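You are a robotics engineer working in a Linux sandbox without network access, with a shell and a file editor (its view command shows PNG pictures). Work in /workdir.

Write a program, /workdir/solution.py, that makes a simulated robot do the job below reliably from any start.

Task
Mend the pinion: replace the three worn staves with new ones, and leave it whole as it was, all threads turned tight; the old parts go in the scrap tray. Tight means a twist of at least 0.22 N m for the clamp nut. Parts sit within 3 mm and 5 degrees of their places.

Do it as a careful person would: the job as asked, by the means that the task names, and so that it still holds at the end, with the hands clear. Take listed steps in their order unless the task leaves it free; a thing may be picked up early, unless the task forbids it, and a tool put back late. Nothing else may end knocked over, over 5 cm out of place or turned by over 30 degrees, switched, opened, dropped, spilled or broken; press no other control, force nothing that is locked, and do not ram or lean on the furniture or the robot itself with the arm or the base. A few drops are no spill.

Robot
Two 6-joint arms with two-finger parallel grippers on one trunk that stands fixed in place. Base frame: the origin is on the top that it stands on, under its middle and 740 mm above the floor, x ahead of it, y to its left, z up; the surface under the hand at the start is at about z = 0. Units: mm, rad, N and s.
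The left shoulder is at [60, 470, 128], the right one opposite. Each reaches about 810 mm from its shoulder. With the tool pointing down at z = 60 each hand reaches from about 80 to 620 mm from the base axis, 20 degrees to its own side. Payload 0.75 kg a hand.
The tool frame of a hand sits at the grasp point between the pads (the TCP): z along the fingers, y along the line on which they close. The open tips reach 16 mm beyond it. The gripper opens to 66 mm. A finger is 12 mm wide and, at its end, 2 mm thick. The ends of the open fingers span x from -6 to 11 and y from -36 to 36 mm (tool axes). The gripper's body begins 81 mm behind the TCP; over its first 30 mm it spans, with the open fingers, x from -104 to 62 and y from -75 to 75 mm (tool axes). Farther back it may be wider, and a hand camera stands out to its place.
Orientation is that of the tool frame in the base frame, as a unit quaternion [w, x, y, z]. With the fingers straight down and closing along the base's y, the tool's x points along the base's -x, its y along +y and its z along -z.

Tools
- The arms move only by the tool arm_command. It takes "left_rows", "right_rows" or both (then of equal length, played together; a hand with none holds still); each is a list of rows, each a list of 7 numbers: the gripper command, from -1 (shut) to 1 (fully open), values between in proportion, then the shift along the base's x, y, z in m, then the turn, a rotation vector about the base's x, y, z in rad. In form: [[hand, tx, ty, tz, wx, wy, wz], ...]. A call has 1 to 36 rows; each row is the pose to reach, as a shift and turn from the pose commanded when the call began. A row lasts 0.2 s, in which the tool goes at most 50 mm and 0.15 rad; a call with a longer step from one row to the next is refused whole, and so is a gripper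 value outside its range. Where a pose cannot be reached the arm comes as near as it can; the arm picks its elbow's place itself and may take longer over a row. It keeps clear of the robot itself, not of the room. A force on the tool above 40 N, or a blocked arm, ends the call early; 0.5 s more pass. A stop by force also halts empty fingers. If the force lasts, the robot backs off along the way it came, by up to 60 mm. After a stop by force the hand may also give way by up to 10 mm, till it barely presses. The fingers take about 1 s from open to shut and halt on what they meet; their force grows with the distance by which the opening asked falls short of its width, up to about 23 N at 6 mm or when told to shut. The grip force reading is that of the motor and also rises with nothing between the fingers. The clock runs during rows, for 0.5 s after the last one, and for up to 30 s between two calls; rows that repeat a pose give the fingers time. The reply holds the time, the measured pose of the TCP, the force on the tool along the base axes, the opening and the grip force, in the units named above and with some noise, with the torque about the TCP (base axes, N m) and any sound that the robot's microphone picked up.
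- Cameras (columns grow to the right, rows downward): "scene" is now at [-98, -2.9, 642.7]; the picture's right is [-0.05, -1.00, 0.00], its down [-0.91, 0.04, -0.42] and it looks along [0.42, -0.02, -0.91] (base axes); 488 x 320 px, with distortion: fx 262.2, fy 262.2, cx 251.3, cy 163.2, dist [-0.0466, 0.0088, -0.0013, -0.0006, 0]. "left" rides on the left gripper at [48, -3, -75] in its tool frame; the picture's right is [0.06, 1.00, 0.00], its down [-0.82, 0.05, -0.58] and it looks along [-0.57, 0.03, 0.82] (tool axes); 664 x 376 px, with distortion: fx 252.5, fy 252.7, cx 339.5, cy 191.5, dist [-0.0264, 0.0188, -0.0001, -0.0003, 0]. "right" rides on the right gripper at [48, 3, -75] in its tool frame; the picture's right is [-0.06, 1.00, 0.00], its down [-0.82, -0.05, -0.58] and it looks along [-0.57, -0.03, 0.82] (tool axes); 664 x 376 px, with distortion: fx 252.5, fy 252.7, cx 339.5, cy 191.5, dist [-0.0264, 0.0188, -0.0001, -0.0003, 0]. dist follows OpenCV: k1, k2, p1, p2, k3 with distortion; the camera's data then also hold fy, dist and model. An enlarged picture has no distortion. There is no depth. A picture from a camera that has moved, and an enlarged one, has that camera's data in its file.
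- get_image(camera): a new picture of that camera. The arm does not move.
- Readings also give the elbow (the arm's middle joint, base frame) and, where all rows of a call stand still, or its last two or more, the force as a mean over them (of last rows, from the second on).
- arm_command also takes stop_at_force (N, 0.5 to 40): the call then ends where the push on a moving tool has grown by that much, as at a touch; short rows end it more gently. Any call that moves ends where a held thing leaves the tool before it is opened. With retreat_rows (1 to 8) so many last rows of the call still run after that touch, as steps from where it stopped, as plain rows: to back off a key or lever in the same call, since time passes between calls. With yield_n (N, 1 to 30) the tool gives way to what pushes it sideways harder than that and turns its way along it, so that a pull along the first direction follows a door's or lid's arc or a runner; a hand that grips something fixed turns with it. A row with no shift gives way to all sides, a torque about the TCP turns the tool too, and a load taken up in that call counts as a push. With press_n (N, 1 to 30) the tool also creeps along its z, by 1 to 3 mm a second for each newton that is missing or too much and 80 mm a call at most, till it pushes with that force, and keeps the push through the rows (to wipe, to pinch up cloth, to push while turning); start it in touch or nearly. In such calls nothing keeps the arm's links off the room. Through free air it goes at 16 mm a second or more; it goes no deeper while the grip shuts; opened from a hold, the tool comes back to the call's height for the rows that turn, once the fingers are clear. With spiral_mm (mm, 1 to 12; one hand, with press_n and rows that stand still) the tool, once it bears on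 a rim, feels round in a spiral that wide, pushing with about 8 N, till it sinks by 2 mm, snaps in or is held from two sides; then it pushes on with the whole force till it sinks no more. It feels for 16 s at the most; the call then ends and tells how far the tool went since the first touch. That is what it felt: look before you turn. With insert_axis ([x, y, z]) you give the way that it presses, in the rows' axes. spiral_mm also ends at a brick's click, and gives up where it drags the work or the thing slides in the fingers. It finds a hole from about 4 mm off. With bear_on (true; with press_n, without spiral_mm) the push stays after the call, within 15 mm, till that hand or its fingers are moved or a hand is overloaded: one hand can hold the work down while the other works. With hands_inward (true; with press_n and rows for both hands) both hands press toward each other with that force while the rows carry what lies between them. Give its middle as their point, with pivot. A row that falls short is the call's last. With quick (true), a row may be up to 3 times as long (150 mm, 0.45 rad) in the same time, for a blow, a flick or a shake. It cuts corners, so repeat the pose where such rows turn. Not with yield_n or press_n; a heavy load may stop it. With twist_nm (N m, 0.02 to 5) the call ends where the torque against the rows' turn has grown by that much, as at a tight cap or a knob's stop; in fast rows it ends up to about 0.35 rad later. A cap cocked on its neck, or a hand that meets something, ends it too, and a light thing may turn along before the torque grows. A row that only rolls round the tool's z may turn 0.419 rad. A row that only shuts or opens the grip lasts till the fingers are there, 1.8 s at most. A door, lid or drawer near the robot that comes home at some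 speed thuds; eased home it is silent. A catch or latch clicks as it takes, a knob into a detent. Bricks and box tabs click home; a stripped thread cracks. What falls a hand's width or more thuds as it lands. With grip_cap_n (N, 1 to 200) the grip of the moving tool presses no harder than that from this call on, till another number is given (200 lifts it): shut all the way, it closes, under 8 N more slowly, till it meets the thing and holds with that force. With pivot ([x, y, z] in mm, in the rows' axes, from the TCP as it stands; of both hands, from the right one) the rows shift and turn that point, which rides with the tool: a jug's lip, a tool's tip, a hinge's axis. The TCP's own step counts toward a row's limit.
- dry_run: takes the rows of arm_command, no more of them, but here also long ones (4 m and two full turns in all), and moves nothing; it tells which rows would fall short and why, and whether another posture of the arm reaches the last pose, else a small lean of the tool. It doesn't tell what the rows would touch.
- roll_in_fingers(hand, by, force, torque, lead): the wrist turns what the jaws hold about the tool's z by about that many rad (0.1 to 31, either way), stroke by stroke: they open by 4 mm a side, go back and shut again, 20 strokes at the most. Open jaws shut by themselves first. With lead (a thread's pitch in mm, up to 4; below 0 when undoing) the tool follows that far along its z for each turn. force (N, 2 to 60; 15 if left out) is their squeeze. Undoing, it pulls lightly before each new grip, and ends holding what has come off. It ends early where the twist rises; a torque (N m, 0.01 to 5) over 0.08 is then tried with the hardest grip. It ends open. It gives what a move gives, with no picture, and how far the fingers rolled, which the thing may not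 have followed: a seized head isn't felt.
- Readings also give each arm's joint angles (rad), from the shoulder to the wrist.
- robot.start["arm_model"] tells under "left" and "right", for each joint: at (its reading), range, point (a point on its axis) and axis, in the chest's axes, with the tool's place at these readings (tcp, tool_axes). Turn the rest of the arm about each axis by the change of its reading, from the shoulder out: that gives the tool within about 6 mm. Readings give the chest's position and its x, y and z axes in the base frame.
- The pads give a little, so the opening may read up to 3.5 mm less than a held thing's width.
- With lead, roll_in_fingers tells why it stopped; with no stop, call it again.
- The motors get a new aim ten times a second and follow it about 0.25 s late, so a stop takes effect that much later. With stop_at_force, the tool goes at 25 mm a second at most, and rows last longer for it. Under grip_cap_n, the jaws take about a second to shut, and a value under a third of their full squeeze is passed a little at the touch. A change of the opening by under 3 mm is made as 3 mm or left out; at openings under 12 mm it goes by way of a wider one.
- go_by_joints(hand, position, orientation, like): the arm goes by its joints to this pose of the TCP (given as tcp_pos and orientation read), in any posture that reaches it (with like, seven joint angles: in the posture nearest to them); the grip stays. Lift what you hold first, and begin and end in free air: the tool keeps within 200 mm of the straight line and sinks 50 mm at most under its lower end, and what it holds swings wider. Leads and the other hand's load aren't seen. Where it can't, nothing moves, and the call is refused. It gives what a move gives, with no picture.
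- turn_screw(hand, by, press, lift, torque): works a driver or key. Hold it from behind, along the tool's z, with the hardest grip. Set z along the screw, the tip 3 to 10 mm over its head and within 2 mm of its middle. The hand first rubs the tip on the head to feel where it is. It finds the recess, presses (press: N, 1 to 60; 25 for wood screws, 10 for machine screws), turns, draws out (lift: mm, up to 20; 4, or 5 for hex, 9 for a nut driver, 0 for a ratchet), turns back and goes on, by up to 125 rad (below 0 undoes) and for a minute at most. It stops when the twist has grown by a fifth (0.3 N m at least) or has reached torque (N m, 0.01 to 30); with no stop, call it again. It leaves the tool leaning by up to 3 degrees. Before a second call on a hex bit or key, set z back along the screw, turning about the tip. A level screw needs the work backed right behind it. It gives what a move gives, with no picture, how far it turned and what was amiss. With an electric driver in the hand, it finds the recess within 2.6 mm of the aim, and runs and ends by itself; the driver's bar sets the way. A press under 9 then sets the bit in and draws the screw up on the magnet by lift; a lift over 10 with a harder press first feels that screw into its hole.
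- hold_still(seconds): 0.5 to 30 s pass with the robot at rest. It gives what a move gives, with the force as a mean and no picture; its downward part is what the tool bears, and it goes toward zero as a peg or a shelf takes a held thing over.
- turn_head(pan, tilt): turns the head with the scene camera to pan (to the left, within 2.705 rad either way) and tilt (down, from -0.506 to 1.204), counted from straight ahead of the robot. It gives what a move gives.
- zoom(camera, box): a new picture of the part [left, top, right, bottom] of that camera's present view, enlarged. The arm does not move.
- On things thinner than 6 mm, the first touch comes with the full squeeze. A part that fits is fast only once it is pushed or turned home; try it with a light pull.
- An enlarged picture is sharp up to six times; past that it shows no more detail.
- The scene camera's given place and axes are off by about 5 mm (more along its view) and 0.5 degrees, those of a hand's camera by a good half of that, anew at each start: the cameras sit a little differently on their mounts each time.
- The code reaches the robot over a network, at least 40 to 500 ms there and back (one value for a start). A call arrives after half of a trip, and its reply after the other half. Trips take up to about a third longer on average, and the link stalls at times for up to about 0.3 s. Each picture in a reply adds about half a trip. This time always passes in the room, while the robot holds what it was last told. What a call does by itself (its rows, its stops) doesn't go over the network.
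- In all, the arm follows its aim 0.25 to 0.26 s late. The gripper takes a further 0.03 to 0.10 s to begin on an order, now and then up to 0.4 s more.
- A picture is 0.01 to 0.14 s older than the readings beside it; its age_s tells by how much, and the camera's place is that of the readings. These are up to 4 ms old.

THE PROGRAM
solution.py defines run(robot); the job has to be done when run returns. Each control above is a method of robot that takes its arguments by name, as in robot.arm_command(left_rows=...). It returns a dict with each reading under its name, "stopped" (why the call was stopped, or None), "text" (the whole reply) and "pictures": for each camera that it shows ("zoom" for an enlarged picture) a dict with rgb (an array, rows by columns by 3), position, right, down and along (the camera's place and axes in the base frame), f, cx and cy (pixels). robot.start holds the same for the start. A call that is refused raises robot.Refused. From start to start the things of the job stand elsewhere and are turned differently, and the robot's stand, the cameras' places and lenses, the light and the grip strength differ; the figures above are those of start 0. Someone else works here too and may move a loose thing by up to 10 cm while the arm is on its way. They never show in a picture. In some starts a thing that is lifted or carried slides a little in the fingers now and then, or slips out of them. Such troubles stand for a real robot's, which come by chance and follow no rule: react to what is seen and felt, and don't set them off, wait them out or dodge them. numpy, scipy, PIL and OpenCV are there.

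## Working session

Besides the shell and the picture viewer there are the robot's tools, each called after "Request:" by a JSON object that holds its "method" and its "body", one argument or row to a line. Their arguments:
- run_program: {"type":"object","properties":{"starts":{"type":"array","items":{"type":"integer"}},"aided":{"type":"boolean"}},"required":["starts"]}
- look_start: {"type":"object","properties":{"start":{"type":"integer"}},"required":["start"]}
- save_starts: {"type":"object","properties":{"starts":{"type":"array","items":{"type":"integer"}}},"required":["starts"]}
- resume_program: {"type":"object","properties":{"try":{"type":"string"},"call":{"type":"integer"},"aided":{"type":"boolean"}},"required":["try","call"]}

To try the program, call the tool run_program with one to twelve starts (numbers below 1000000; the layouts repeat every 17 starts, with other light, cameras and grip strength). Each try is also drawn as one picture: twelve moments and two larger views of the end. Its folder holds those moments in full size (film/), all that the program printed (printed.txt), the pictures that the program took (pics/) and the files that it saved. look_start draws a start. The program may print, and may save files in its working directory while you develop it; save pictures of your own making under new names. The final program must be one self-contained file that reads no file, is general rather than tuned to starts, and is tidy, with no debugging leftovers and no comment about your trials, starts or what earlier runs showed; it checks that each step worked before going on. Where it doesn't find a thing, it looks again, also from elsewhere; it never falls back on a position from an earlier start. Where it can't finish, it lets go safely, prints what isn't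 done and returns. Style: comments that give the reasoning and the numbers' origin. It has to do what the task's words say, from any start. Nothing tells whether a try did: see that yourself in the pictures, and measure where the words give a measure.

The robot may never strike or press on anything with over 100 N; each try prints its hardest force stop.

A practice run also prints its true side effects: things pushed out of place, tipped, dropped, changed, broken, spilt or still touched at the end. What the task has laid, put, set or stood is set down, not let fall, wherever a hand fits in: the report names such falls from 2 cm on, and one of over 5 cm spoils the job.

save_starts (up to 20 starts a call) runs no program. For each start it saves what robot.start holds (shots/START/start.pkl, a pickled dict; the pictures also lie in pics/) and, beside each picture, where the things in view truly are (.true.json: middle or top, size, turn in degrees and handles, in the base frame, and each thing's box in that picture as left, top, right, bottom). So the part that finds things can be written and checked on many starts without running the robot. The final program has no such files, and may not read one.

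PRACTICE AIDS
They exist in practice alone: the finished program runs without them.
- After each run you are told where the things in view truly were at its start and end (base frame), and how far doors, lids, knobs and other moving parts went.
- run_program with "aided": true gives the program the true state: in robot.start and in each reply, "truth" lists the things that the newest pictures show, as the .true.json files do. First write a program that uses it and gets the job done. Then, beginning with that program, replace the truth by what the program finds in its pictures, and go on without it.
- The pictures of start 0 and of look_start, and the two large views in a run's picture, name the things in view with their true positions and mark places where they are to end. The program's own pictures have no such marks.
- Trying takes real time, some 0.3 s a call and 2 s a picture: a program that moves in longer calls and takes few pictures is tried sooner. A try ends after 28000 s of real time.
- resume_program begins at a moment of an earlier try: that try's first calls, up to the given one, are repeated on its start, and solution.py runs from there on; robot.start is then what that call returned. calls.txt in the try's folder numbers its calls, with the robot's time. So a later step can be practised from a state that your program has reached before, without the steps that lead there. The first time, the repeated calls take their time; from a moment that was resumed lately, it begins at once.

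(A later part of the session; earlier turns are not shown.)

```bash
cd /workdir; cat dev/src/20_parts.py dev/src/25_room.py
```

```text
# ---------------------------------------------------------------------------------------------------------------
# The parts. Sizes were measured in enlarged pictures; heights named _Z are above the bench.

RING = 50.0                             # the eight staves stand on this radius
STAVE_L, STAVE_R, TENON_L, TENON_R = 96.0, 10.0, 10.0, 6.0
SEAT_Z, FOOT_Z, DISC_Z = 38.0, 28.0, 114.0          # the lower disc's face; a stave's lower tip; the top disc's underside
DISC_R, DISC_THICK, HOLE_R = 68.5, 15.0, 6.5        # a disc's wooden face, within its iron band
HUB_R, HUB_TOP, SQUARE = 20.0, 38.0, 22.6           # the top disc's hub, from the disc's underside, and its hole
NUT_Z, STUD_Z = 152.0, 164.0            # the nut's base when it is home; the tip of the thread
PITCH = 1.5
RACK, RACK_FOOT_Z, RACK_PITCH = (180.0, 80.0), 6.0, 60.0
TRAY, TRAY_RIM_Z, TRAY_FLOOR_Z = (170.0, 130.0), 35.0, 4.0


def hole_place(k):
    return RING * heading(k * np.pi / 4)


def disc_shape(eye):
    """The top disc about the middle of its underside: its rim and its holes."""
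    face = DISC_THICK * Z
    edges = np.vstack([arc_edge(face, DISC_R, RED, 120)] +
                      [arc_edge(face + hole_place(k), HOLE_R, -RED, 20) for k in range(8)])
    return edges, behind_posts(edges[:, 0], eye, [(ORIGIN, HUB_R + 1, 0, HUB_TOP + 12)])


def bare_disc_shape(eye):
    """The same without the nut, when the square hole in its hub shows as well."""
    edges, hidden = disc_shape(eye)
    sides = [line_edge(HUB_TOP * Z + SQUARE / 2 * (out - along), HUB_TOP * Z + SQUARE / 2 * (out + along), out, -RED, 14)
             for out, along in ((X, Y), (-X, Y), (Y, X), (-Y, X))]
    return np.vstack([edges] + sides), np.r_[hidden, np.zeros(4 * 14, bool)]


def blind_hole(view, pos, rot):
    """Which of the top disc's holes doesn't show on its face; that tells one way round from the seven others."""
    def change(k):
        middle = hole_place(k) + DISC_THICK * Z
        inner, outer = (sample(view.soft, view.pixels(pos + arc_edge(middle, r, ANY, 24)[:, 0] @ rot.T))
                        for r in (HOLE_R - 1.5, HOLE_R + 2))
        return np.mean(contrast(inner, outer, (inner + outer) / 2, ANY))
    return int(np.argmin([change(k) for k in range(8)]))


def holes_stamp(x, y):
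    angle = wrap(np.arctan2(y, x), np.pi / 4)
    away = np.hypot(np.hypot(x, y) * np.cos(angle) - RING, np.hypot(x, y) * np.sin(angle))
    return (away < HOLE_R - 1) * 1.0 - ((away > HOLE_R + 3) & (away < 16))


WING = [(8.3, 11.7), (17.2, 24.8), (23.5, 24.8), (26.8, 21.5), (26.8, 12.3), (16.4, 3), (8.3, 3)]   # radius, height
NUT = [Solid([r * heading(a) + z * Z for r, z in ((18, 0), (18, 3), (9.9, 12)) for a in np.arange(24) * np.pi / 12]),
       *(Solid([(s * r, y, z) for r, z in WING for y in (-2.3, 2.3)]) for s in (-1, 1))]


def nut_shape(eye):
    """The wing nut about the middle of its base, wings along x."""
    edges = np.vstack([solid.shown(eye) for solid in NUT] + [arc_edge(12 * Z, 5.8, ANY, 30)])
    return edges, np.any([solid.hides(edges[:, 0], eye) for solid in NUT], 0)


def tray_shape(eye):
    """The straight parts of the tray's rim, about the middle of its underside."""
    edges = np.vstack([line_edge(TRAY_RIM_Z * Z + out * a / 2 - along * (b / 2 - 15),
                                 TRAY_RIM_Z * Z + out * a / 2 + along * (b / 2 - 15), out, ANY, 30)
                       for out, along, (a, b) in ((X, Y, TRAY), (-X, Y, TRAY), (Y, X, TRAY[::-1]), (-Y, X, TRAY[::-1]))])
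    return edges, np.zeros(len(edges), bool)


def stave_posts(foot):
    return [(foot, STAVE_R, foot[2] + TENON_L, foot[2] + STAVE_L - TENON_L), (foot, TENON_R, foot[2], foot[2] + STAVE_L)]


def stave_edges(foot, eye):
    """An upright stave's outline, without the middle of its sides, which wear has narrowed on the old ones."""
    low, high, toward = foot[2] + TENON_L, foot[2] + STAVE_L - TENON_L, bearing(eye - foot)
    return np.vstack([side_edges(foot, STAVE_R, low, low + 20, eye, ANY, 8),
                      side_edges(foot, STAVE_R, high - 20, high, eye, ANY, 10),
                      arc_edge(at_height(foot, low + 0.3), STAVE_R - 0.1, ANY, 14, toward, 2.8),
                      arc_edge(at_height(foot, high), STAVE_R - 0.4, ANY, 14, toward, 2.8),
                      arc_edge(at_height(foot, high - 0.3), STAVE_R - 0.2, ANY, 14, toward + np.pi, 2.8),
                      arc_edge(at_height(foot, high), TENON_R, ANY, 10, toward, 2.8),
                      side_edges(foot, TENON_R, high, high + 7, eye, ANY, 4),
                      arc_edge(at_height(foot, foot[2] + STAVE_L), 4.0, ANY, 16)])


def in_shadow_of(posts, edges, eye):
    """Which edge points the posts hide; they are taken a little thin so as to spare their own edges."""
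    return behind_posts(edges[:, 0], eye, [(foot, r - 0.6, low + 0.3, high - 0.3) for foot, r, low, high in posts])


def stave_shape(eye):
    """One stave about its lower tip."""
    edges = stave_edges(ORIGIN, eye)
    return edges, in_shadow_of(stave_posts(ORIGIN), edges, eye)


def stave_corners(foot, rot):
    """Points that enclose a stave, for masking it in a picture."""
    return foot + np.vstack([arc_edge(z * Z, r + 1, ANY, 12)[:, 0] for z, r in (
        (0, TENON_R), (TENON_L, STAVE_R), (STAVE_L - TENON_L, STAVE_R), (STAVE_L, TENON_R))]) @ rot.T


def cage_posts(filled):
    """The opened pinion's staves and arbor about its foot."""
    arbor = [(ORIGIN, 14.0, 0.0, 150.0), (ORIGIN, 5.0, 0.0, STUD_Z)]
    return arbor + [post for k in filled for post in stave_posts(hole_place(k) + FOOT_Z * Z)]


def cage_shape(filled):
    """The opened pinion about its foot: the lower disc's rim, the staves in the holes `filled`, the other holes."""
    def shape(eye):
        edges = np.vstack([arc_edge(SEAT_Z * Z, DISC_R, RED, 160)] +
                          [stave_edges(hole_place(k) + FOOT_Z * Z, eye) if k in filled else
                           arc_edge(hole_place(k) + SEAT_Z * Z, HOLE_R - 0.1, -RED, 40) for k in range(8)])
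        return edges, in_shadow_of(cage_posts(filled), edges, eye)
    return shape


# ---------------------------------------------------------------------------------------------------------------
# The hand's shape, and the room it needs

WIDEST = 66.0                           # the fingers' full opening
PAD_X, TIP_Z = 3.5, 16.0                # the pads' middle lies beside the roll axis; the tips lie beyond the TCP
PADS = np.array([PAD_X, 0.0, TIP_Z / 2])            # the middle of the part of the pads that does the holding


def box(xs, ys, zs):
    return np.array([(x, y, z) for x in xs for y in ys for z in zs], float)


def finger_outline(width):
    """The fingertips' edges in the tool frame, as measured in the hand cameras' pictures."""
    edges = []
    for s in (-1, 1):
        y = s * width / 2
        edges += [line_edge([7, y, TIP_Z], [1, y, TIP_Z], s * Y, RED, 10),
                  line_edge([-1.6, y, 13], [-7.8, y, -24], s * Y, RED, 16),
                  line_edge([9.4, y + s * 2.9, 13], [13.8, y + s * 20.8, -16], -s * Y - Z, RED, 16)]
    edges = np.vstack(edges)
    return edges, np.zeros(len(edges), bool)


def finger_bodies(width):
    """The fingers as convex bodies in the tool frame: each one's blade, and the carrier behind that."""
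    blade = np.vstack([box((-1, 9), (0, 2), [TIP_Z]), box((-13, 19), (0, 42), [-50])])
    carrier = box((-13, 25), (0, 36), (-26, -70))
    return [body * [1, s, 1] + [0, s * width / 2, 0] for body in (blade, carrier) for s in (-1, 1)]


# The gripper's housing with the camera, the fingers' rail, and the wrist.
HAND = [box((-104, 70), (-24, 24), (-74, -130)), box((-40, 40), (-75, 75), (-72, -112)),
        box((-40, 40), (-40, 40), (-112, -240))]


def post_points(posts):
    """Points on the surface of upright cylinders (foot, radius, low, high)."""
    return np.vstack([arc_edge(at_height(foot, z), radius, ANY, 10 + int(radius / 3))[:, 0]
                      for foot, radius, low, high in posts for z in np.arange(high, low, -max(8, radius / 2))])


class Room:
    """Tells how far the hand, or other convex bodies that ride on it, stay from points on what stands about."""

    def __init__(self, bodies, points):
        self.planes, self.points = [ConvexHull(body).equations for body in bodies], points

    def at(self, pos, rot):
        local = (self.points - pos) @ rot
        return min((local @ planes[:, :3].T + planes[:, 3]).max(1).min() for planes in self.planes)
```

```bash
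cd /workdir; cat dev/src/30_arm.py
```

```text
# ---------------------------------------------------------------------------------------------------------------
# The arms

JOINTS = [0, 1, 3, 4, 5, 6]             # the third of the seven readings belongs to no joint
WRIST = 200.0                           # from the TCP back to the wrist's joint
# Measured by bringing the joints to the same aims from either side, all over the workspace: shoulder and elbow hang
# behind their aims by HANG for each mm of the wrist's lever about them, and each joint sticks within a band that
# widens with that load. Allowing for both brings the hand within about 1 mm of its target instead of 15.
HANG = np.array([0, 4.3, 3.4, 0, 0, 0]) * 1e-5
STICK, STICK_PER_HANG = np.array([5.3, 1.9, 2.0, 1.7, 1.1, 4.8]) * 1e-3, 0.52
MAST_ROOM = 200.0                       # this far from the head's mast the hand can turn and lean any way


class Arm:
    """One arm, steered by its joints. `pos` and `rot` are the TCP's pose as calibrated.

    Of the joints' angles, `joints` are those read, `goal` those wanted, and `aim` those asked for to get them.
    """

    def __init__(self, robot, side):
        self.robot, self.side = robot, side
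        start = robot.start
        model = start['arm_model'][side]
        self.chest = np.array(start['chest position'])
        self.rest, self.points, self.limits = (np.array(model[k], float)[JOINTS] for k in ('at', 'point', 'range'))
        self.axes = unit(np.array(model['axis'])[JOINTS])
        self.rest_pos = np.array(model['tcp'])
        self.rest_rot = Rotation.from_matrix(np.array(model['tool_axes']).T).as_matrix()
        self.shoulder = self.chest + self.points[1]
        self.zeros, self.shift = np.zeros(6), np.zeros(3)       # the joints' and the base's errors
        self.bias = np.zeros(6)                                 # what they hang beyond HANG, as under a load
        self.opening = WIDEST
        self.held = self.grip = None                            # the pose in the hand of what it holds, and its width
        self.read(start)
        self.aim, self.goal, self.astray = self.joints, self.joints, True
        self.lens = View(start['pictures'][side])
        self.eye, self.eye_rot = self.in_hand(self.lens.eye, self.lens.rot)
        self.mount = self.eye, self.eye_rot

    # Kinematics

    def chain(self, joints):
        """The TCP's place and axes at these joint angles, and its Jacobian."""
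        rot, pos, points, axes = np.eye(3), self.chest, [], []
        turns = turn(self.axes * (joints - self.rest)[:, None])
        for point, axis, own in zip(self.points, self.axes, turns):
            points.append(pos + rot @ point)
            axes.append(rot @ axis)
            pos, rot = pos + rot @ (point - own @ point), rot @ own
        tcp, axes = pos + rot @ self.rest_pos, np.array(axes)
        return tcp, rot @ self.rest_rot, np.vstack([np.cross(axes, tcp - np.array(points)).T, axes.T])

    def pose(self, joints):
        pos, rot, _ = self.chain(joints + self.zeros)
        return pos + self.shift, rot

    def in_hand(self, pos, rot):
        """A pose in the base frame, told in the tool frame."""
        return self.rot.T @ (pos - self.pos), self.rot.T @ rot

    def in_base(self, pos, rot):
        return self.pos + self.rot @ pos, self.rot @ rot

    def solve(self, pos, rot, near=None, spare=0.0):
        """The joint readings for that pose, elbow up; None if it is out of reach or within `spare` of a limit."""
        if np.linalg.norm(pos - WRIST * rot[:, 2] - self.shoulder) > 620:       # upper arm and forearm together
            return None
        if near is None:
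            swing = bearing(pos - self.shoulder) - bearing(self.points[4] - self.points[1])
            near = np.array([self.rest[0] + wrap(swing) * self.axes[0, 2], 0.2, 1.3, 0.0, 1.5, 0.0])
            left = rot @ self.pose(near)[1].T
            near[5] = bearing(left[:, 0]) * self.chain(near)[2][5, 5]
        joints = near.copy()
        for _ in range(30):
            now, axes, jacobian = self.chain(joints + self.zeros)
            error = np.r_[pos - self.shift - now, rotvec(rot @ axes.T)]
            step = np.linalg.lstsq(jacobian, error, rcond=None)[0]
            joints += step * min(1.0, 0.3 / max(np.abs(step).max(), 1e-12))
            if np.abs(step).max() < 1e-4:
                joints[5] = wrap(joints[5])
                # The elbow is kept 0.3 rad from straight, where the arm would lose its hold on the distance.
                low, high = self.limits[:, 0] + [0, 0, 0.27, 0, 0, 0] + spare, self.limits[:, 1] - spare
                return joints if np.all((low < joints) & (joints < high)) else None
        return None

    def reaches(self, pos, rot, spare=0.1):
        return self.solve(pos, rot, spare=spare) is not None

    def within_reach(self, pos, rot, about=None):
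        """The pose, with the wrist leaning toward the shoulder about the TCP or a given point as far as need be."""
        about = pos if about is None else about
        axis = np.cross(Z, heading(bearing(self.shoulder - pos)))
        for lean in turn(axis * np.arange(0, 0.9, 0.05)[:, None]):
            if self.reaches(about + lean @ (pos - about), lean @ rot, 0.05):
                return about + lean @ (pos - about), lean @ rot
        raise Mishap(f'the {self.side} arm cannot reach {np.round(pos)}')

    def way_up(self, pos, rot, height):
        """Poses that lead from this one straight up to `height`, and there away from the mast."""
        height = max(height, pos[2])
        places = [at_height(pos, z) for z in np.linspace(pos[2], height, 2 + int((height - pos[2]) / 25))[1:]]
        if gap(pos, ORIGIN) < MAST_ROOM:
            places.append(at_height(MAST_ROOM * heading(bearing(pos)), height))
        return [self.within_reach(place, rot) for place in places]

    # Moving

    def read(self, reply):
        """Take a reply's readings. The angles come rounded to 0.1 degree, so the TCP's place refines them."""
        joints = np.array(reply[self.side + '_joint angles'])[JOINTS]
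        tcp, _, jacobian = self.chain(joints)
        lever = jacobian[:3]
        trust = np.eye(3) * (0.15 / 6e-4) ** 2      # the place's noise over the angles' noise
        self.joints = joints + lever.T @ np.linalg.solve(lever @ lever.T + trust, reply[self.side + '_tcp_pos'] - tcp)
        self.pos, self.rot = self.pose(self.joints)
        self.width = reply[self.side + '_width']
        self.torque = np.array(reply[self.side + '_wrist_torque'])
        self.reply = reply

    def aim_for(self, goal, way=0.0):
        """The aim that brings the joints to `goal` when each comes in that way round (1 or -1), or keeps them there."""
        _, axes, jacobian = self.chain(goal)
        hang = HANG * (jacobian[2] - WRIST * np.cross(jacobian[3:].T, axes[:, 2])[:, 2])
        return goal + hang + self.bias + way * (STICK + STICK_PER_HANG * np.abs(hang))

    def play(self, aims, **limits):
        """Send the joints through these aims, one a row."""
        grip = 2 * self.opening / WIDEST - 1
        for first in range(0, len(aims), 36):
            part = aims[first:first + 36]
            pos, rot, _ = self.chain(self.aim)
            rows, twist = [], np.zeros(3)
            for aim in part:
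                there, axes, _ = self.chain(aim)
                short = rotvec(axes @ rot.T)        # past a half turn the vector must go on growing, not flip
                twist = min((short, short - 2 * np.pi * unit(short)), key=lambda v: np.linalg.norm(v - twist))
                rows.append([float(v) for v in (grip, *((there - pos) / 1000), *twist)])
            self.read(self.robot.arm_command(**{self.side + '_rows': rows}, **limits))
            self.aim, stopped = part[-1], self.reply['stopped']
            if stopped:
                # The robot has then set an aim of its own, which is only roughly known until the next `jump`.
                self.aim, self.astray = self.joints if 'measured' in stopped else self.aim_for(self.joints), True
            if stopped or self.held and not self.holds():
                self.goal = 2 * self.aim - self.aim_for(self.aim)
                raise Mishap(f'the {self.side} arm was stopped: {stopped or "it lost its hold"}')

    def follow(self, goals, **limits):
        """Lead the joints through these angles. At the end they are left in the middle of their bands."""
        aims, way, mark = [], np.zeros(6), self.goal
        for goal in goals:
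            moved = np.abs(goal - mark) > 5e-4
            way, mark = np.where(moved, np.sign(goal - mark), way), np.where(moved, goal, mark)
            aims.append(self.aim_for(goal, way))
        self.play(aims + aims[-1:] * 2 + [self.aim_for(goals[-1])], **limits)      # the arm trails by over a row
        self.goal = goals[-1]

    def holds(self):
        return self.held is not None and self.width > self.grip - 4

    def jump(self, pos, rot):
        """Let the robot itself bring the hand to a pose in free air; afterwards its aim is known exactly."""
        goal = self.solve(pos, rot)
        aim = self.aim_for(goal)
        there, axes, _ = self.chain(aim)
        quaternion = np.roll(Rotation.from_matrix(axes).as_quat(), 1)
        self.read(self.robot.go_by_joints(hand=self.side, position=there.tolist(), orientation=quaternion.tolist(),
                                          like=np.insert(aim, 2, 0.0).tolist()))
        self.aim, self.goal, self.astray = aim, goal, False

    def target(self):
        """The pose in which the arm would come to rest with nothing in its way."""
        return self.pose(self.goal)

    def line(self, pos, rot, step=10.0, pivot=ORIGIN):
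        """The joint angles that take the point `pivot` (tool frame) straight on to that pose, `step` mm a row."""
        pos0, rot0 = self.target()
        twist = rotvec(rot @ rot0.T)
        a, b = pos0 + rot0 @ pivot, pos + rot @ pivot
        length = max(np.linalg.norm(b - a), np.linalg.norm(pos - pos0))
        count = int(np.ceil(max(length / step, np.linalg.norm(twist) / min(0.1, step / 100), 1e-6)))
        goals = [self.goal]
        for share in np.arange(1, count + 1) / count:
            axes = turn(twist * share) @ rot0
            goals.append(self.solve(a + (b - a) * share - axes @ pivot, axes, goals[-1], -0.05))
            if goals[-1] is None or np.abs(goals[-1] - goals[-2]).max() > 1.0:
                raise Mishap(f'the {self.side} arm cannot reach {np.round(pos)}')
        return goals[1:]

    def glide(self, pos, rot, step=10.0, pivot=ORIGIN):
        self.follow(self.line(pos, rot, step, pivot))

    def swing(self, *poses):
        """Take the TCP briskly through poses in free air. The hand turns as its joints do, which spares their ends."""
        joints, goals = self.goal, []
        for pos, rot in poses:
            begin, goal = self.pose(joints)[0], self.solve(pos, rot)
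            if goal is None:
                raise Mishap(f'the {self.side} arm cannot reach {np.round(pos)}')
            axes = [self.pose(joints + (goal - joints) * s)[1] for s in np.linspace(0, 1, 9)]
            angle = 8 * max(np.linalg.norm(rotvec(b @ a.T)) for a, b in zip(axes, axes[1:]))
            count = int(np.ceil(max(np.linalg.norm(pos - begin) / 28, angle / 0.11, 1e-6)))
            if count > 1:
                goals += goals[-1:] * 2         # or the arm would cut the corner
            for share in np.arange(1, count + 1) / count:
                between = joints + (goal - joints) * share
                goals.append(self.solve(begin + (pos - begin) * share, self.pose(between)[1], between, -0.25))
                if goals[-1] is None:
                    raise Mishap(f'the {self.side} arm finds no way to {np.round(pos)}')
            if count > 1:
                goals += goals[-1:]
            joints = goal
        self.follow(goals)

    def travel(self, pos, rot, height):
        """Up to `height`, across, and down to the pose."""
        up = self.way_up(*self.target(), height)
        if self.astray:
            self.swing(*up)
            self.jump(*up[-1])
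            up = []
        self.swing(*up, *self.way_up(pos, rot, height)[::-1], (pos, rot))

    def place(self, pos, rot, within=1.0, point=ORIGIN, tries=4):
        """Bring the hand to rest in free air, with `point` (tool frame) that near its place.

        Each joint comes in the way round that it will go on when the hand sinks, so what it misses now, which is
        learnt, holds for that move as well.
        """
        for attempt in range(tries):
            goals = self.line(pos, rot)
            sinking = -np.linalg.pinv(self.chain(goals[-1])[2])[:, 2]
            back = 6e-3 * np.where(np.abs(sinking) > 2e-4, np.sign(sinking), [1, 1, 1, -1, 1, 1])
            self.follow([goal - back for goal in goals] + [goals[-1] - back * share for share in (1, 0.5, 0)])
            self.learn((self.goal - self.joints) * (0.6 if attempt else 1.0))   # later misses are mostly chance
            miss = self.pos + self.rot @ point - pos - rot @ point
            if np.linalg.norm(miss * [1, 1, 0.5]) < within:
                break

    def learn(self, bias):
        self.bias, self.goal = self.bias + bias, self.goal - bias

    def lift(self, by, step=10.0):
        pos, rot = self.target()
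        self.glide(pos + by * Z, rot, step)

    def lower(self, pos, rot, step=4.0):
        self.glide(pos, rot, step)
        if self.lag()[2] > 5:
            raise Mishap(f'something is in the way of the {self.side} hand')

    def jiggle(self, radius=1.5):
        """Move round in a small circle, which lets a chamfer that the hand presses on take hold."""
        steps = np.linalg.pinv(self.chain(self.goal)[2])[:, :3]
        self.follow([self.goal + steps @ heading(a) * radius for a in np.arange(13) * np.pi / 4] + [self.goal])

    def roll(self, by, **limits):
        """Turn the hand about its own axis, anticlockwise as seen from above."""
        count = int(np.ceil(abs(by) / 0.3 + 1e-6))
        step = np.eye(6)[5] * by / count * np.sign(self.chain(self.goal)[2][5, 5])
        self.follow([self.goal + step * i for i in (0.3, *range(1, count + 1))], **limits)

    def twist(self, by, about):
        """Turn the hand that way about the vertical through a point."""
        parts = int(np.ceil(abs(by) / 2))
        for _ in range(parts):
            pos, rot = self.target()
            self.glide(about + turn(by / parts * Z) @ (pos - about), turn(by / parts * Z) @ rot, pivot=rot.T @ (about - pos))

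    def lag(self):
        """How far the hand is held off its target; each mm stands for about 2.5 N."""
        return self.pos - self.target()[0]

    def ease(self):
        """Take off the push against whatever bears the hand."""
        self.lift(self.lag()[2] - 1.0, 2.0)

    def touch(self, most):
        """Sink by up to `most` mm until something bears the hand, then take the weight off again."""
        free = self.lag()[2]
        for _ in range(int(most / 2.5)):
            self.lift(-2.5, 1.25)
            if self.lag()[2] - free > 4.0:      # more than the joints' sticking can account for
                self.ease()
                return True
        return False

    def fingers(self, opening):
        """Open or shut the fingers in place; 0 grips with the full force."""
        if self.held:
            self.learn(-self.bias)      # the load is gone
        self.opening, self.held = opening, None
        self.play([self.aim] * (3 + int(abs(opening - self.width) / 12)))       # some 13 mm a row, begun late

    def seize(self, pos, rot, width):
        """Shut the fingers on a thing of that width which has this pose."""
        self.fingers(0)
        if abs(self.width - width) > 3:
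            raise Mishap(f'the fingers shut to {self.width:.0f} mm, not to {width:.0f}')
        pos, rot = self.in_hand(pos, rot)
        self.held, self.grip = (pos * [1, 0, 1], rot), width        # the pads have centred it

    def holding_at(self, place, rot):
        """The tool's pose, close to the axes `rot`, in which the held thing stands upright at `place`."""
        return with_point_at(place, upright(rot @ self.held[1][:, 2]) @ rot, self.held[0])

    # Looking

    def look(self, around=None, zoom=2.5):
        """A picture from the hand's camera, enlarged about a point if one is given, with the fingers masked."""
        camera = self.in_base(self.eye, self.eye_rot)
        if around is None:
            picture = self.robot.get_image(camera=self.side)['pictures'][self.side]
        else:
            part = self.lens.placed(*camera).box(around, zoom)
            picture = self.robot.zoom(camera=self.side, box=part)['pictures']['zoom']
        view = View(picture).placed(*camera)
        for body in finger_bodies(self.width):
            view.hide(self.pos + body @ self.rot.T, view.focal[0] / 80)
        return view

    def see_held(self, view, shape):
        """Find how the held thing lies now. It can only have slid along the pads, or swivelled between them."""
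        pos, rot = self.held
        point = rot.T @ (PADS - pos)
        fit = locate(view.placed(self.eye, self.eye_rot), about(shape, point), PADS, rot, [2, 1, 3, 0.02, 0.04, 0.02],
                     12, np.arange(-8, 9) * 0.03, Y, (X, Z))
        if fit.share < SEEN:
            raise Mishap('the part does not show in the hand')
        self.held = fit.pos - fit.rot @ point, fit.rot

    def find_fingers(self):
        """Find where the camera truly sits on the hand (up to 7 mm from its given place) from the fingertips."""
        def shape(eye):
            return finger_outline(self.width)
        reply = self.robot.zoom(camera=self.side, box=self.lens.placed(*self.mount).box(10 * Z, 1.7))
        view = View(reply['pictures']['zoom']).placed(*self.mount)
        fit = max((locate(view, shape, view.rot[:, 2] * depth, LEVEL, [4, 4, 4] + [0.003] * 3, 12, across=view.rot.T)
                   for depth in (-5, 0, 5)), key=lambda fit: fit.count)
        if fit.share < 0.7:
            return False
        self.mount = self.eye, self.eye_rot = fit.rot.T @ (view.eye - fit.pos), fit.rot.T @ view.rot
        return True

    def calibrate(self, sightings, pos, rot):
        """Solve the arm's errors from sightings of a thing that truly has the pose (pos, rot).

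        A sighting holds the joints' readings and the thing's pose in the camera's frame. Unknown are the joints'
        zeros, a shift of the base that takes up the scene camera's error, and what is left of the hand camera's.
        Returns the largest miss that remains, in mm.
        """
        # How large each of these errors runs: the wrist's joints are the worst.
        usual = np.r_[0.02, 0.01, 0.012, 0.04, 0.04, 0.04, 5, 5, 0.7, [0.4] * 3, [0.004] * 3]
        noise = np.r_[[0.35] * 3, [0.003] * 3]

        def take(errors):
            self.zeros, self.shift = errors[:6], errors[6:9]
            self.eye, self.eye_rot = self.mount[0] + errors[9:12], turn(errors[12:]) @ self.mount[1]
            misses = []
            for joints, seen_pos, seen_rot in sightings:
                tcp, axes = self.pose(joints)
                misses.append(np.r_[tcp + axes @ (self.eye + self.eye_rot @ seen_pos) - pos,
                                    rotvec(axes @ self.eye_rot @ seen_rot @ rot.T)])
            return np.array(misses)

        solved = least_squares(lambda e: np.r_[(take(e * usual) / noise).ravel(), e], np.zeros(15)).x * usual
        worst = np.linalg.norm(take(solved)[:, :3], axis=1).max()
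        self.read(self.reply)
        return worst
```

```bash
cd /workdir; cat dev/src/40_bench.py
```

```text
# ---------------------------------------------------------------------------------------------------------------
# The bench as a whole: what stands where, and which arm is out

CLEAR_Z = 215.0                         # the TCP's height at which fingers, nut and disc pass over the pinion
CARRY_Z = 275.0                         # and that at which a stave's lower tip does
HEAD_POSES = [(0.0, 1.05), (0.4, 0.95), (-0.4, 0.95), (0.0, 0.7)]       # pan and tilt; the first takes in the bench


class Bench:
    """Finds the pinion, and calibrates both arms on it. `centre` and `axes` are the pose of the pinion's foot."""

    def __init__(self, robot):
        self.robot = robot
        self.arms = [Arm(robot, side) for side in ('left', 'right')]
        self.out = None         # the arm that is at work; the other is parked
        self.head = None

    def nearest(self, place):
        return min(self.arms, key=lambda arm: gap(arm.shoulder, place))

    @staticmethod
    def parked(arm):
        """High and to the arm's own side, where it hides nothing from the scene camera."""
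        pos = np.array([290.0, np.sign(arm.shoulder[1]) * 400, 320.0])
        return pos, hand_axes(bearing(arm.shoulder - pos))

    def use(self, arm):
        """Make room for this arm, or with None park both."""
        if self.out not in (None, arm):
            self.out.travel(*self.parked(self.out), CARRY_Z if self.out.held else CLEAR_Z)
        self.out = arm
        return arm

    def overviews(self):
        """Pictures of the bench with the arms out of the way, from one pose of the head after another."""
        self.use(None)
        for pose in HEAD_POSES:
            if pose != self.head:
                self.robot.turn_head(pan=pose[0], tilt=pose[1])
                self.head = pose
            yield View(self.robot.get_image(camera='scene')['pictures']['scene'])

    def survey(self):
        for arm in self.arms:
            pos, rot = self.parked(arm)
            arm.jump(pos, rot)
            # Dark things behind the fingers can spoil their outline, so another background is tried if need be.
            for side in (0.0, 1.0, -1.0):
                arm.swing((pos, turn(side * Z) @ rot))
                if arm.find_fingers():
                    break
            else:
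                raise Trouble(f'the {arm.side} camera does not see its fingers')
        self.find_pinion()
        for arm in sorted(self.arms, key=lambda arm: -gap(arm.shoulder, self.centre)):
            self.calibrate(self.use(arm))

    def find_pinion(self):
        """The ring of dark holes in the top disc is like nothing else on the bench."""
        for view in self.overviews():
            plan = Plan(view, (280, 0), (260, 400), DISC_Z + DISC_THICK)
            for _, place, angle in plan.match(plan.dark_spots(), holes_stamp, 68, np.radians(np.arange(0, 45, 5)), 2):
                close = View(self.robot.zoom(camera='scene', box=view.box(place, 3))['pictures']['zoom'])
                fit = locate(close, disc_shape, at_height(place, DISC_Z), LEVEL, [5, 5, 5, 0.01, 0.01, 0.1], 20,
                             angle + np.array([-0.1, 0, 0.1]))
                if fit.share > SEEN:
                    self.centre = at_height(close.on_level(close.pixels(fit.pos), DISC_Z), 0)
                    self.axes = turn(wrap(yaw_of(fit.rot), np.pi / 4) * Z)
                    return
        raise Trouble('the pinion was not found')

    def calibrate(self, arm):
        """Look at the top disc from several sides and leans; four such views tell the arm's errors apart."""
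        disc, home, sightings = self.centre + DISC_Z * Z, bearing(arm.shoulder - self.centre), []
        for side, lean, z in ((0, 0, 235), (1.2, 0, 215), (-1.2, 0, 215), (0, 0.4, 210), (0.6, 0.2, 225), (-0.6, 0.2, 225)):
            pos = at_height(disc + heading(home + side) * (35 + 120 * lean), z)
            arm.travel(*arm.within_reach(pos, hand_axes(home + side, lean), disc), CLEAR_Z)
            view = arm.look()
            # Before the first sighting the hand may be 6 degrees and 30 mm from where it is read.
            fit = locate(view, disc_shape, disc, self.axes, [10, 10, 10, 0.1, 0.1, 0.1], 15 if sightings else 35,
                         np.array([-0.1, 0, 0.1]))
            if fit.share > SEEN:
                sightings.append((arm.joints, view.rot.T @ (fit.pos - view.eye), view.rot.T @ fit.rot))
                if arm.calibrate(sightings, disc, self.axes) < 1.5 and len(sightings) >= 4:
                    return
        raise Trouble(f'the {arm.side} arm could not be calibrated')

    def not_bench(self, view, z):
        """A plan of the level z, with how unlike the bench's wood each cell is; the robot and the pinion left out."""
        plan = Plan(view, (320, 0), (360, 480), z, 3.0)
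        feature = plan.unlike_wood()
        for place, radius in [(self.centre, 95), (ORIGIN, 70)] + [(arm.shoulder, 100) for arm in self.arms]:
            plan.leave_out(place, radius)
        return plan, feature

    def find_oblong(self, name, size, z):
        """The rough place and yaw of the rack or the tray, told by the size of its patch on the wood."""
        for view in self.overviews():
            plan, feature = self.not_bench(view, z)
            score, place, yaw = plan.match(feature, block(*size, 22), 135, np.radians(np.arange(0, 180, 5)))[0]
            if score > 0.42:
                return at_height(place, 0), yaw
        raise Trouble(f'the {name} was not found')

    def likely_places(self, last, stamp, size, z, holes=False):
        """Where a loose thing may be: where it was last, then what looks like it in the scene camera."""
        yield last
        for view in self.overviews():
            plan, feature = self.not_bench(view, z)
            found = plan.match(plan.dark_spots() if holes else feature, stamp, size, np.radians(np.arange(0, 180, 7.5)), 6)
            for score, place, _ in sorted(found, key=lambda match: gap(match[1], last) / 1000 - match[0])[:3]:
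                if score > 0.2:
                    yield at_height(place, 0)

    def free_spot(self, arm, radius, taken=()):
        """A bare place on the bench, near the pinion, for a thing of that radius; `taken` are (place, radius)."""
        plan, feature = self.not_bench(next(self.overviews()), 0)
        for place, size in [(self.centre, 105), *taken]:
            plan.leave_out(place, size)
        bare = plan.known & ~ndimage.binary_opening(feature > 0.35, np.ones((3, 3)))     # seams and grain are thin
        room = ndimage.distance_transform_edt(np.pad(bare, 1))[1:-1, 1:-1] * plan.step - radius
        places, room = plan.points[::3, ::3].reshape(-1, 3), room[::3, ::3].ravel()
        worth = np.minimum(room, 50) - 0.1 * np.linalg.norm(places - self.centre, axis=1)
        for i in np.argsort(-worth):
            place = places[i]
            # Only the bench between the arms' bases is known to be level with them.
            if room[i] > 10 and place[0] > 60 and abs(place[1]) < 420 and gap(place, ORIGIN) > 170 and \
                    gap(place, arm.shoulder) > 200 and self.in_reach(arm, place + 150 * Z):
                return place
        raise Trouble('there is no free place on the bench')

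    def in_reach(self, arm, place):
        """Whether the arm can take a thing there from straight above."""
        return arm.reaches(place + 60 * Z, hand_axes(self.facing(arm, place)), 0.05)

    @staticmethod
    def facing(arm, place):
        """The best side for the camera: toward the shoulder spares the wrist's ends, toward the mast the hand's back."""
        home = bearing(arm.shoulder - place)
        return home + np.clip(wrap(bearing(-place) - home) / 2, -0.7, 0.7)

    def look_down(self, arm, place, side, distance, zoom=None, height=CLEAR_Z):
        """Look at a place from that far above. The fingers leave the view clear about 18 degrees off the vertical."""
        pos = place + heading(side) * (0.32 * distance - arm.eye[0]) + (distance + arm.eye[2]) * Z
        self.use(arm).travel(*arm.within_reach(pos, hand_axes(side), place), height)
        return arm.look(place, zoom) if zoom else arm.look()

    def standing(self, arm):
        """What stands fixed about an arm, as posts: the mast, with a margin, and its own base."""
        return [(ORIGIN, 42.0, 60.0, 450.0), (ORIGIN, 60.0, 0.0, 120.0), (arm.shoulder, 80.0, 0.0, 200.0)]
```

```bash
cd /workdir; cat dev/src/50_clamp.py
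```

```text
# ---------------------------------------------------------------------------------------------------------------
# The nut and the top disc

NUT_HELD = np.array([0.7, 0.0, 21.0])   # the nut's base in the tool frame when the pads hold its wings' tips
HUB_HELD = np.array([PAD_X, 0.0, 36.0])             # the disc's underside when they hold its hub
NUT_WIDTH, HUB_WIDTH = 53.0, 41.2       # the opening as read with each
NUT_LOOSE_Z = 162.0                     # where the nut's base rests on the stud before the thread takes
# The grip on the wings' tips slips at 0.3 N m, and creeps even under less. So on its thread the nut is turned by the
# fingers standing as a fork astride its cone: they meet the wings' faces 0.95 rad from crosswise.
FORK, FORK_PLAY = 34.0, 0.95
FORK_OVER = np.array([0.7, 0.0, 25.0])              # the nut's base in the tool frame then
STROKE = 1.9                            # the wrist turns this far either side of its middle bearing
TIGHT = 0.45                            # N m; twice what is asked, as the wrist's friction blurs readings by 0.1


def next_from(begin, angle, way):
    """The first bearing from `begin` on, going that way round, which equals `angle` but for half turns."""
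    return begin + way * ((way * (angle - begin)) % np.pi)


class Clamp:
    """Takes the nut and the top disc off and puts them back, with the arm that is nearer."""

    def __init__(self, bench):
        self.bench = bench
        self.arm = bench.nearest(bench.centre)
        self.side = bench.facing(self.arm, bench.centre)        # strokes of the wrist lie evenly about this bearing
        self.nut = bench.centre + NUT_Z * Z         # where each was last seen or put
        self.disc = bench.centre + DISC_Z * Z
        self.wings = self.nut_home = self.disc_home = None
        self.disc_spot = bench.free_spot(self.arm, DISC_R)

    def see_nut(self, place):
        view = self.bench.look_down(self.arm, place + 12 * Z, self.bench.facing(self.arm, place), 130, 2.0)
        fit = locate(view, nut_shape, place, LEVEL, [3, 3, 3, 0.01, 0.01, 0.1], 22, np.radians(np.arange(0, 180, 10)))
        if fit.share > SEEN:
            self.nut, self.wings = fit.pos, yaw_of(fit.rot)
            return fit

    def see_disc(self, place):
        view = self.bench.look_down(self.arm, place + DISC_THICK * Z, self.bench.facing(self.arm, place), 190)
        fit = locate(view, bare_disc_shape, place, LEVEL, [3, 3, 4, 0.03, 0.03, 0.1], 25, np.radians(np.arange(0, 90, 5)))
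        if fit.share > SEEN:
            fit.rot = fit.rot @ turn(blind_hole(view, fit.pos, fit.rot) // 2 * np.pi / 2 * Z)
            self.disc = fit.pos
            return fit

    def find_nut(self):
        for place in self.bench.likely_places(self.nut, block(34, 34, 25), 50, 10):
            if self.bench.in_reach(self.arm, place) and (fit := self.see_nut(place)):
                return fit
        raise Trouble('the nut was not found')

    def find_disc(self):
        for place in self.bench.likely_places(self.disc, holes_stamp, 68, DISC_THICK, holes=True):
            if self.bench.in_reach(self.arm, place) and (fit := self.see_disc(place)):
                return fit
        raise Trouble('the top disc was not found')

    def come_down(self, place, side, point):
        """Bring the open hand down over a thing, so that its `place` comes to lie at `point` in the tool frame."""
        pos, rot = with_point_at(place, hand_axes(side), point)
        self.arm.opening = WIDEST
        self.arm.travel(pos + 30 * Z, rot, pos[2] + 30)
        self.arm.place(pos + 28 * Z, rot)
        self.arm.lower(pos, rot)

    def set_down(self, spot):
        """Carry what the hand holds to the spot, feel for the bench and let go. Gives the thing's place."""
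        arm = self.arm
        pos, rot = arm.holding_at(spot + 30 * Z, hand_axes(self.bench.facing(arm, spot)))
        arm.travel(pos, rot, CLEAR_Z)
        arm.place(pos, rot, tries=1)
        arm.lower(pos - 20 * Z, rot)
        if not arm.touch(30):
            raise Mishap('the bench was not felt')
        place = at_height(arm.in_base(*arm.held)[0], 0)
        arm.fingers(WIDEST)
        arm.lift(40)
        return place

    # The thread. A `way` of 1 undoes the nut, one of -1 does it up.

    def stand_fork(self, way):
        """Stand the fingers across the wings, with 0.55 rad of the play left; gives the angle of the stroke."""
        arm = self.arm
        side = next_from(self.side - way * (STROKE + 0.1), self.wings + way * (FORK_PLAY - 0.55), way)
        pos, rot = with_point_at(self.nut, hand_axes(side), FORK_OVER)
        if np.linalg.norm(arm.pos - pos) > 10:
            self.come_down(self.nut, side, FORK_OVER)
        else:
            arm.roll(side - self.side - wrap(yaw_of(arm.target()[1]) - self.side))
            if np.linalg.norm(arm.pos - pos) > 1.8:
                arm.place(pos, rot, 1.2)
        arm.fingers(FORK)
        return self.side + way * STROKE - side

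    def end_stroke(self, stroke):
        """Open the fork, and reckon where its stroke has left the nut."""
        turned = stroke - np.sign(stroke) * 0.55
        self.wings, self.nut = self.wings + turned, self.nut + turned / (2 * np.pi) * PITCH * Z
        self.arm.fingers(WIDEST)

    def spin(self, way, height):
        """Run the nut along its thread till it has passed that height. The limit on the twist is only a guard."""
        while way * (height - self.nut[2]) > 0:
            stroke = self.stand_fork(way)
            self.arm.roll(stroke, twist_nm=TIGHT if way < 0 else 2 * TIGHT)
            self.end_stroke(stroke)

    def grip_nut(self, begin, way):
        """Grip the wings' tips, at the hand's first bearing from `begin` on that suits them; gives that bearing."""
        side = next_from(begin, self.wings + np.pi / 2, way)
        self.come_down(self.nut, side, NUT_HELD)
        self.arm.seize(self.nut, turn(self.wings * Z), NUT_WIDTH)
        return side

    def comes_along(self, side, way):
        """Turn the held nut to the stroke's end and pull with some 12 N; if its thread holds, let go of it."""
        arm = self.arm
        arm.twist(self.side + way * STROKE - side, self.nut)
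        before = arm.pos[2]
        arm.lift(5.5 + arm.lag()[2], 2.0)
        if arm.pos[2] - before > 3:
            return True
        arm.lift(arm.lag()[2], 2.0)
        arm.fingers(WIDEST)
        return False

    def nut_off(self):
        arm = self.arm
        spot = self.bench.free_spot(arm, 35, [(self.disc_spot, 100)])
        if not arm.held:
            if self.find_nut().pos[2] < DISC_Z:
                return
            self.nut_home = self.nut_home or self.nut[2]
            self.spin(1, self.nut_home + 7)         # the thread ends some 9.5 mm up
            for _ in range(8):
                self.find_nut()
                if self.comes_along(self.grip_nut(self.side - STROKE, 1), 1):
                    break
            else:
                raise Trouble('the nut does not come off')
            arm.lift(25)
        self.nut = self.set_down(spot)

    def onto_stud(self):
        """Set the held nut on the stud and press lightly; gives the hand's bearing."""
        arm, side = self.arm, self.side + np.pi - STROKE
        stud, rot = self.disc_home[0] - DISC_Z * Z, hand_axes(side)
        arm.travel(*arm.holding_at(stud + (STUD_Z + 16) * Z, rot), CLEAR_Z)
        arm.see_held(arm.look(arm.pos - 10 * Z, 2.0), nut_shape)
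        arm.place(*arm.holding_at(stud + (STUD_Z + 8) * Z, rot), 0.7, arm.held[0], 6)
        self.nut = stud + NUT_LOOSE_Z * Z
        arm.glide(*arm.holding_at(self.nut - 3 * Z, rot), 2)
        arm.jiggle(1.0)                 # the stud's tip centres the nut
        return side

    def nut_on(self):
        """Start the nut on the stud, and run it down to within a turn and a half of its seat."""
        arm = self.arm
        if not arm.held and self.find_nut().pos[2] < DISC_Z:
            self.grip_nut(self.bench.facing(arm, self.nut) - np.pi / 2, 1)
        if arm.held or self.nut[2] > self.nut_home + 8:
            if self.comes_along(self.onto_stud() if arm.held else self.grip_nut(self.side + STROKE, -1), -1):
                raise Mishap('the thread did not take')
            self.find_nut()
        self.spin(-1, self.nut_home + 2.5)

    def tighten(self):
        arm = self.arm
        self.find_nut()
        for _ in range(8):
            stroke, torques = self.stand_fork(-1), []
            steps = int(np.ceil(-stroke / 0.12))        # on its seat the twist grows by 0.2 N m in such a step
            for _ in range(steps):
                arm.roll(stroke / steps)
                torques.append(arm.torque[2])
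                # The first three steps only take up the play, so they tell the wrist's own friction.
                if torques[-1] - np.mean(torques[:3]) > TIGHT:
                    arm.roll(0.4)
                    arm.fingers(WIDEST)
                    if self.find_nut().pos[2] > self.nut_home + 2.5:
                        raise Trouble('the nut is tight before it is home')
                    return
            self.end_stroke(stroke)
        raise Trouble('the nut does not get tight')

    # The disc

    def disc_off(self):
        arm = self.arm
        if not arm.held:
            fit = self.find_disc()
            if fit.pos[2] < SEAT_Z:
                return
            self.disc_home = self.disc_home or (fit.pos, turn(yaw_of(fit.rot) * Z))
            self.come_down(fit.pos, self.side, HUB_HELD)
            arm.seize(fit.pos, fit.rot, HUB_WIDTH)
            arm.lift(20, 2.5)
            arm.lift(CLEAR_Z + 5 - arm.pos[2], 5)
        self.disc = self.set_down(self.disc_spot)

    def disc_on(self):
        arm, (home, axes) = self.arm, self.disc_home
        if not arm.held:
            fit = self.find_disc()
            # The turn that the disc needs is shared out between the hand's bearings here and over the pinion.
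            here, there = self.bench.facing(arm, fit.pos), self.side + wrap(yaw_of(fit.rot) - yaw_of(axes))
            self.come_down(fit.pos, here + wrap(there - here) / 2, HUB_HELD)
            arm.seize(fit.pos, fit.rot, HUB_WIDTH)

        def over(height):
            return with_point_at(home + height * Z, axes @ arm.held[1].T, arm.held[0])
        arm.travel(*over(STUD_Z + 16 - DISC_Z), CLEAR_Z)
        arm.see_held(arm.look(), bare_disc_shape)
        # The square hole has 6 mm of room about the stud, so the disc is lined up once more just above the arbor.
        arm.place(*over(STUD_Z + 10 - DISC_Z), 1.5, arm.held[0])
        arm.place(*over(44), 0.7, arm.held[0], 6)
        # First the arbor's taper and then the tenons' chamfers lead it, each over some 2.5 mm sideways.
        for height in (28, 14, 4, -4):
            arm.glide(*over(height), 2.5)
            if arm.lag()[2] > 3.5 - min(height, 0):
                arm.jiggle()
            if arm.lag()[2] > 4.5 - min(height, 0):
                raise Mishap('the top disc does not go down')
        arm.ease()
        arm.fingers(WIDEST)
        arm.lift(40)
        fit = self.see_disc(home)
        if not fit or np.linalg.norm(fit.pos - home) > 2.5 or np.linalg.norm(rotvec(fit.rot @ axes.T)) > 0.05:
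            raise Mishap('the top disc does not sit as it did')
```

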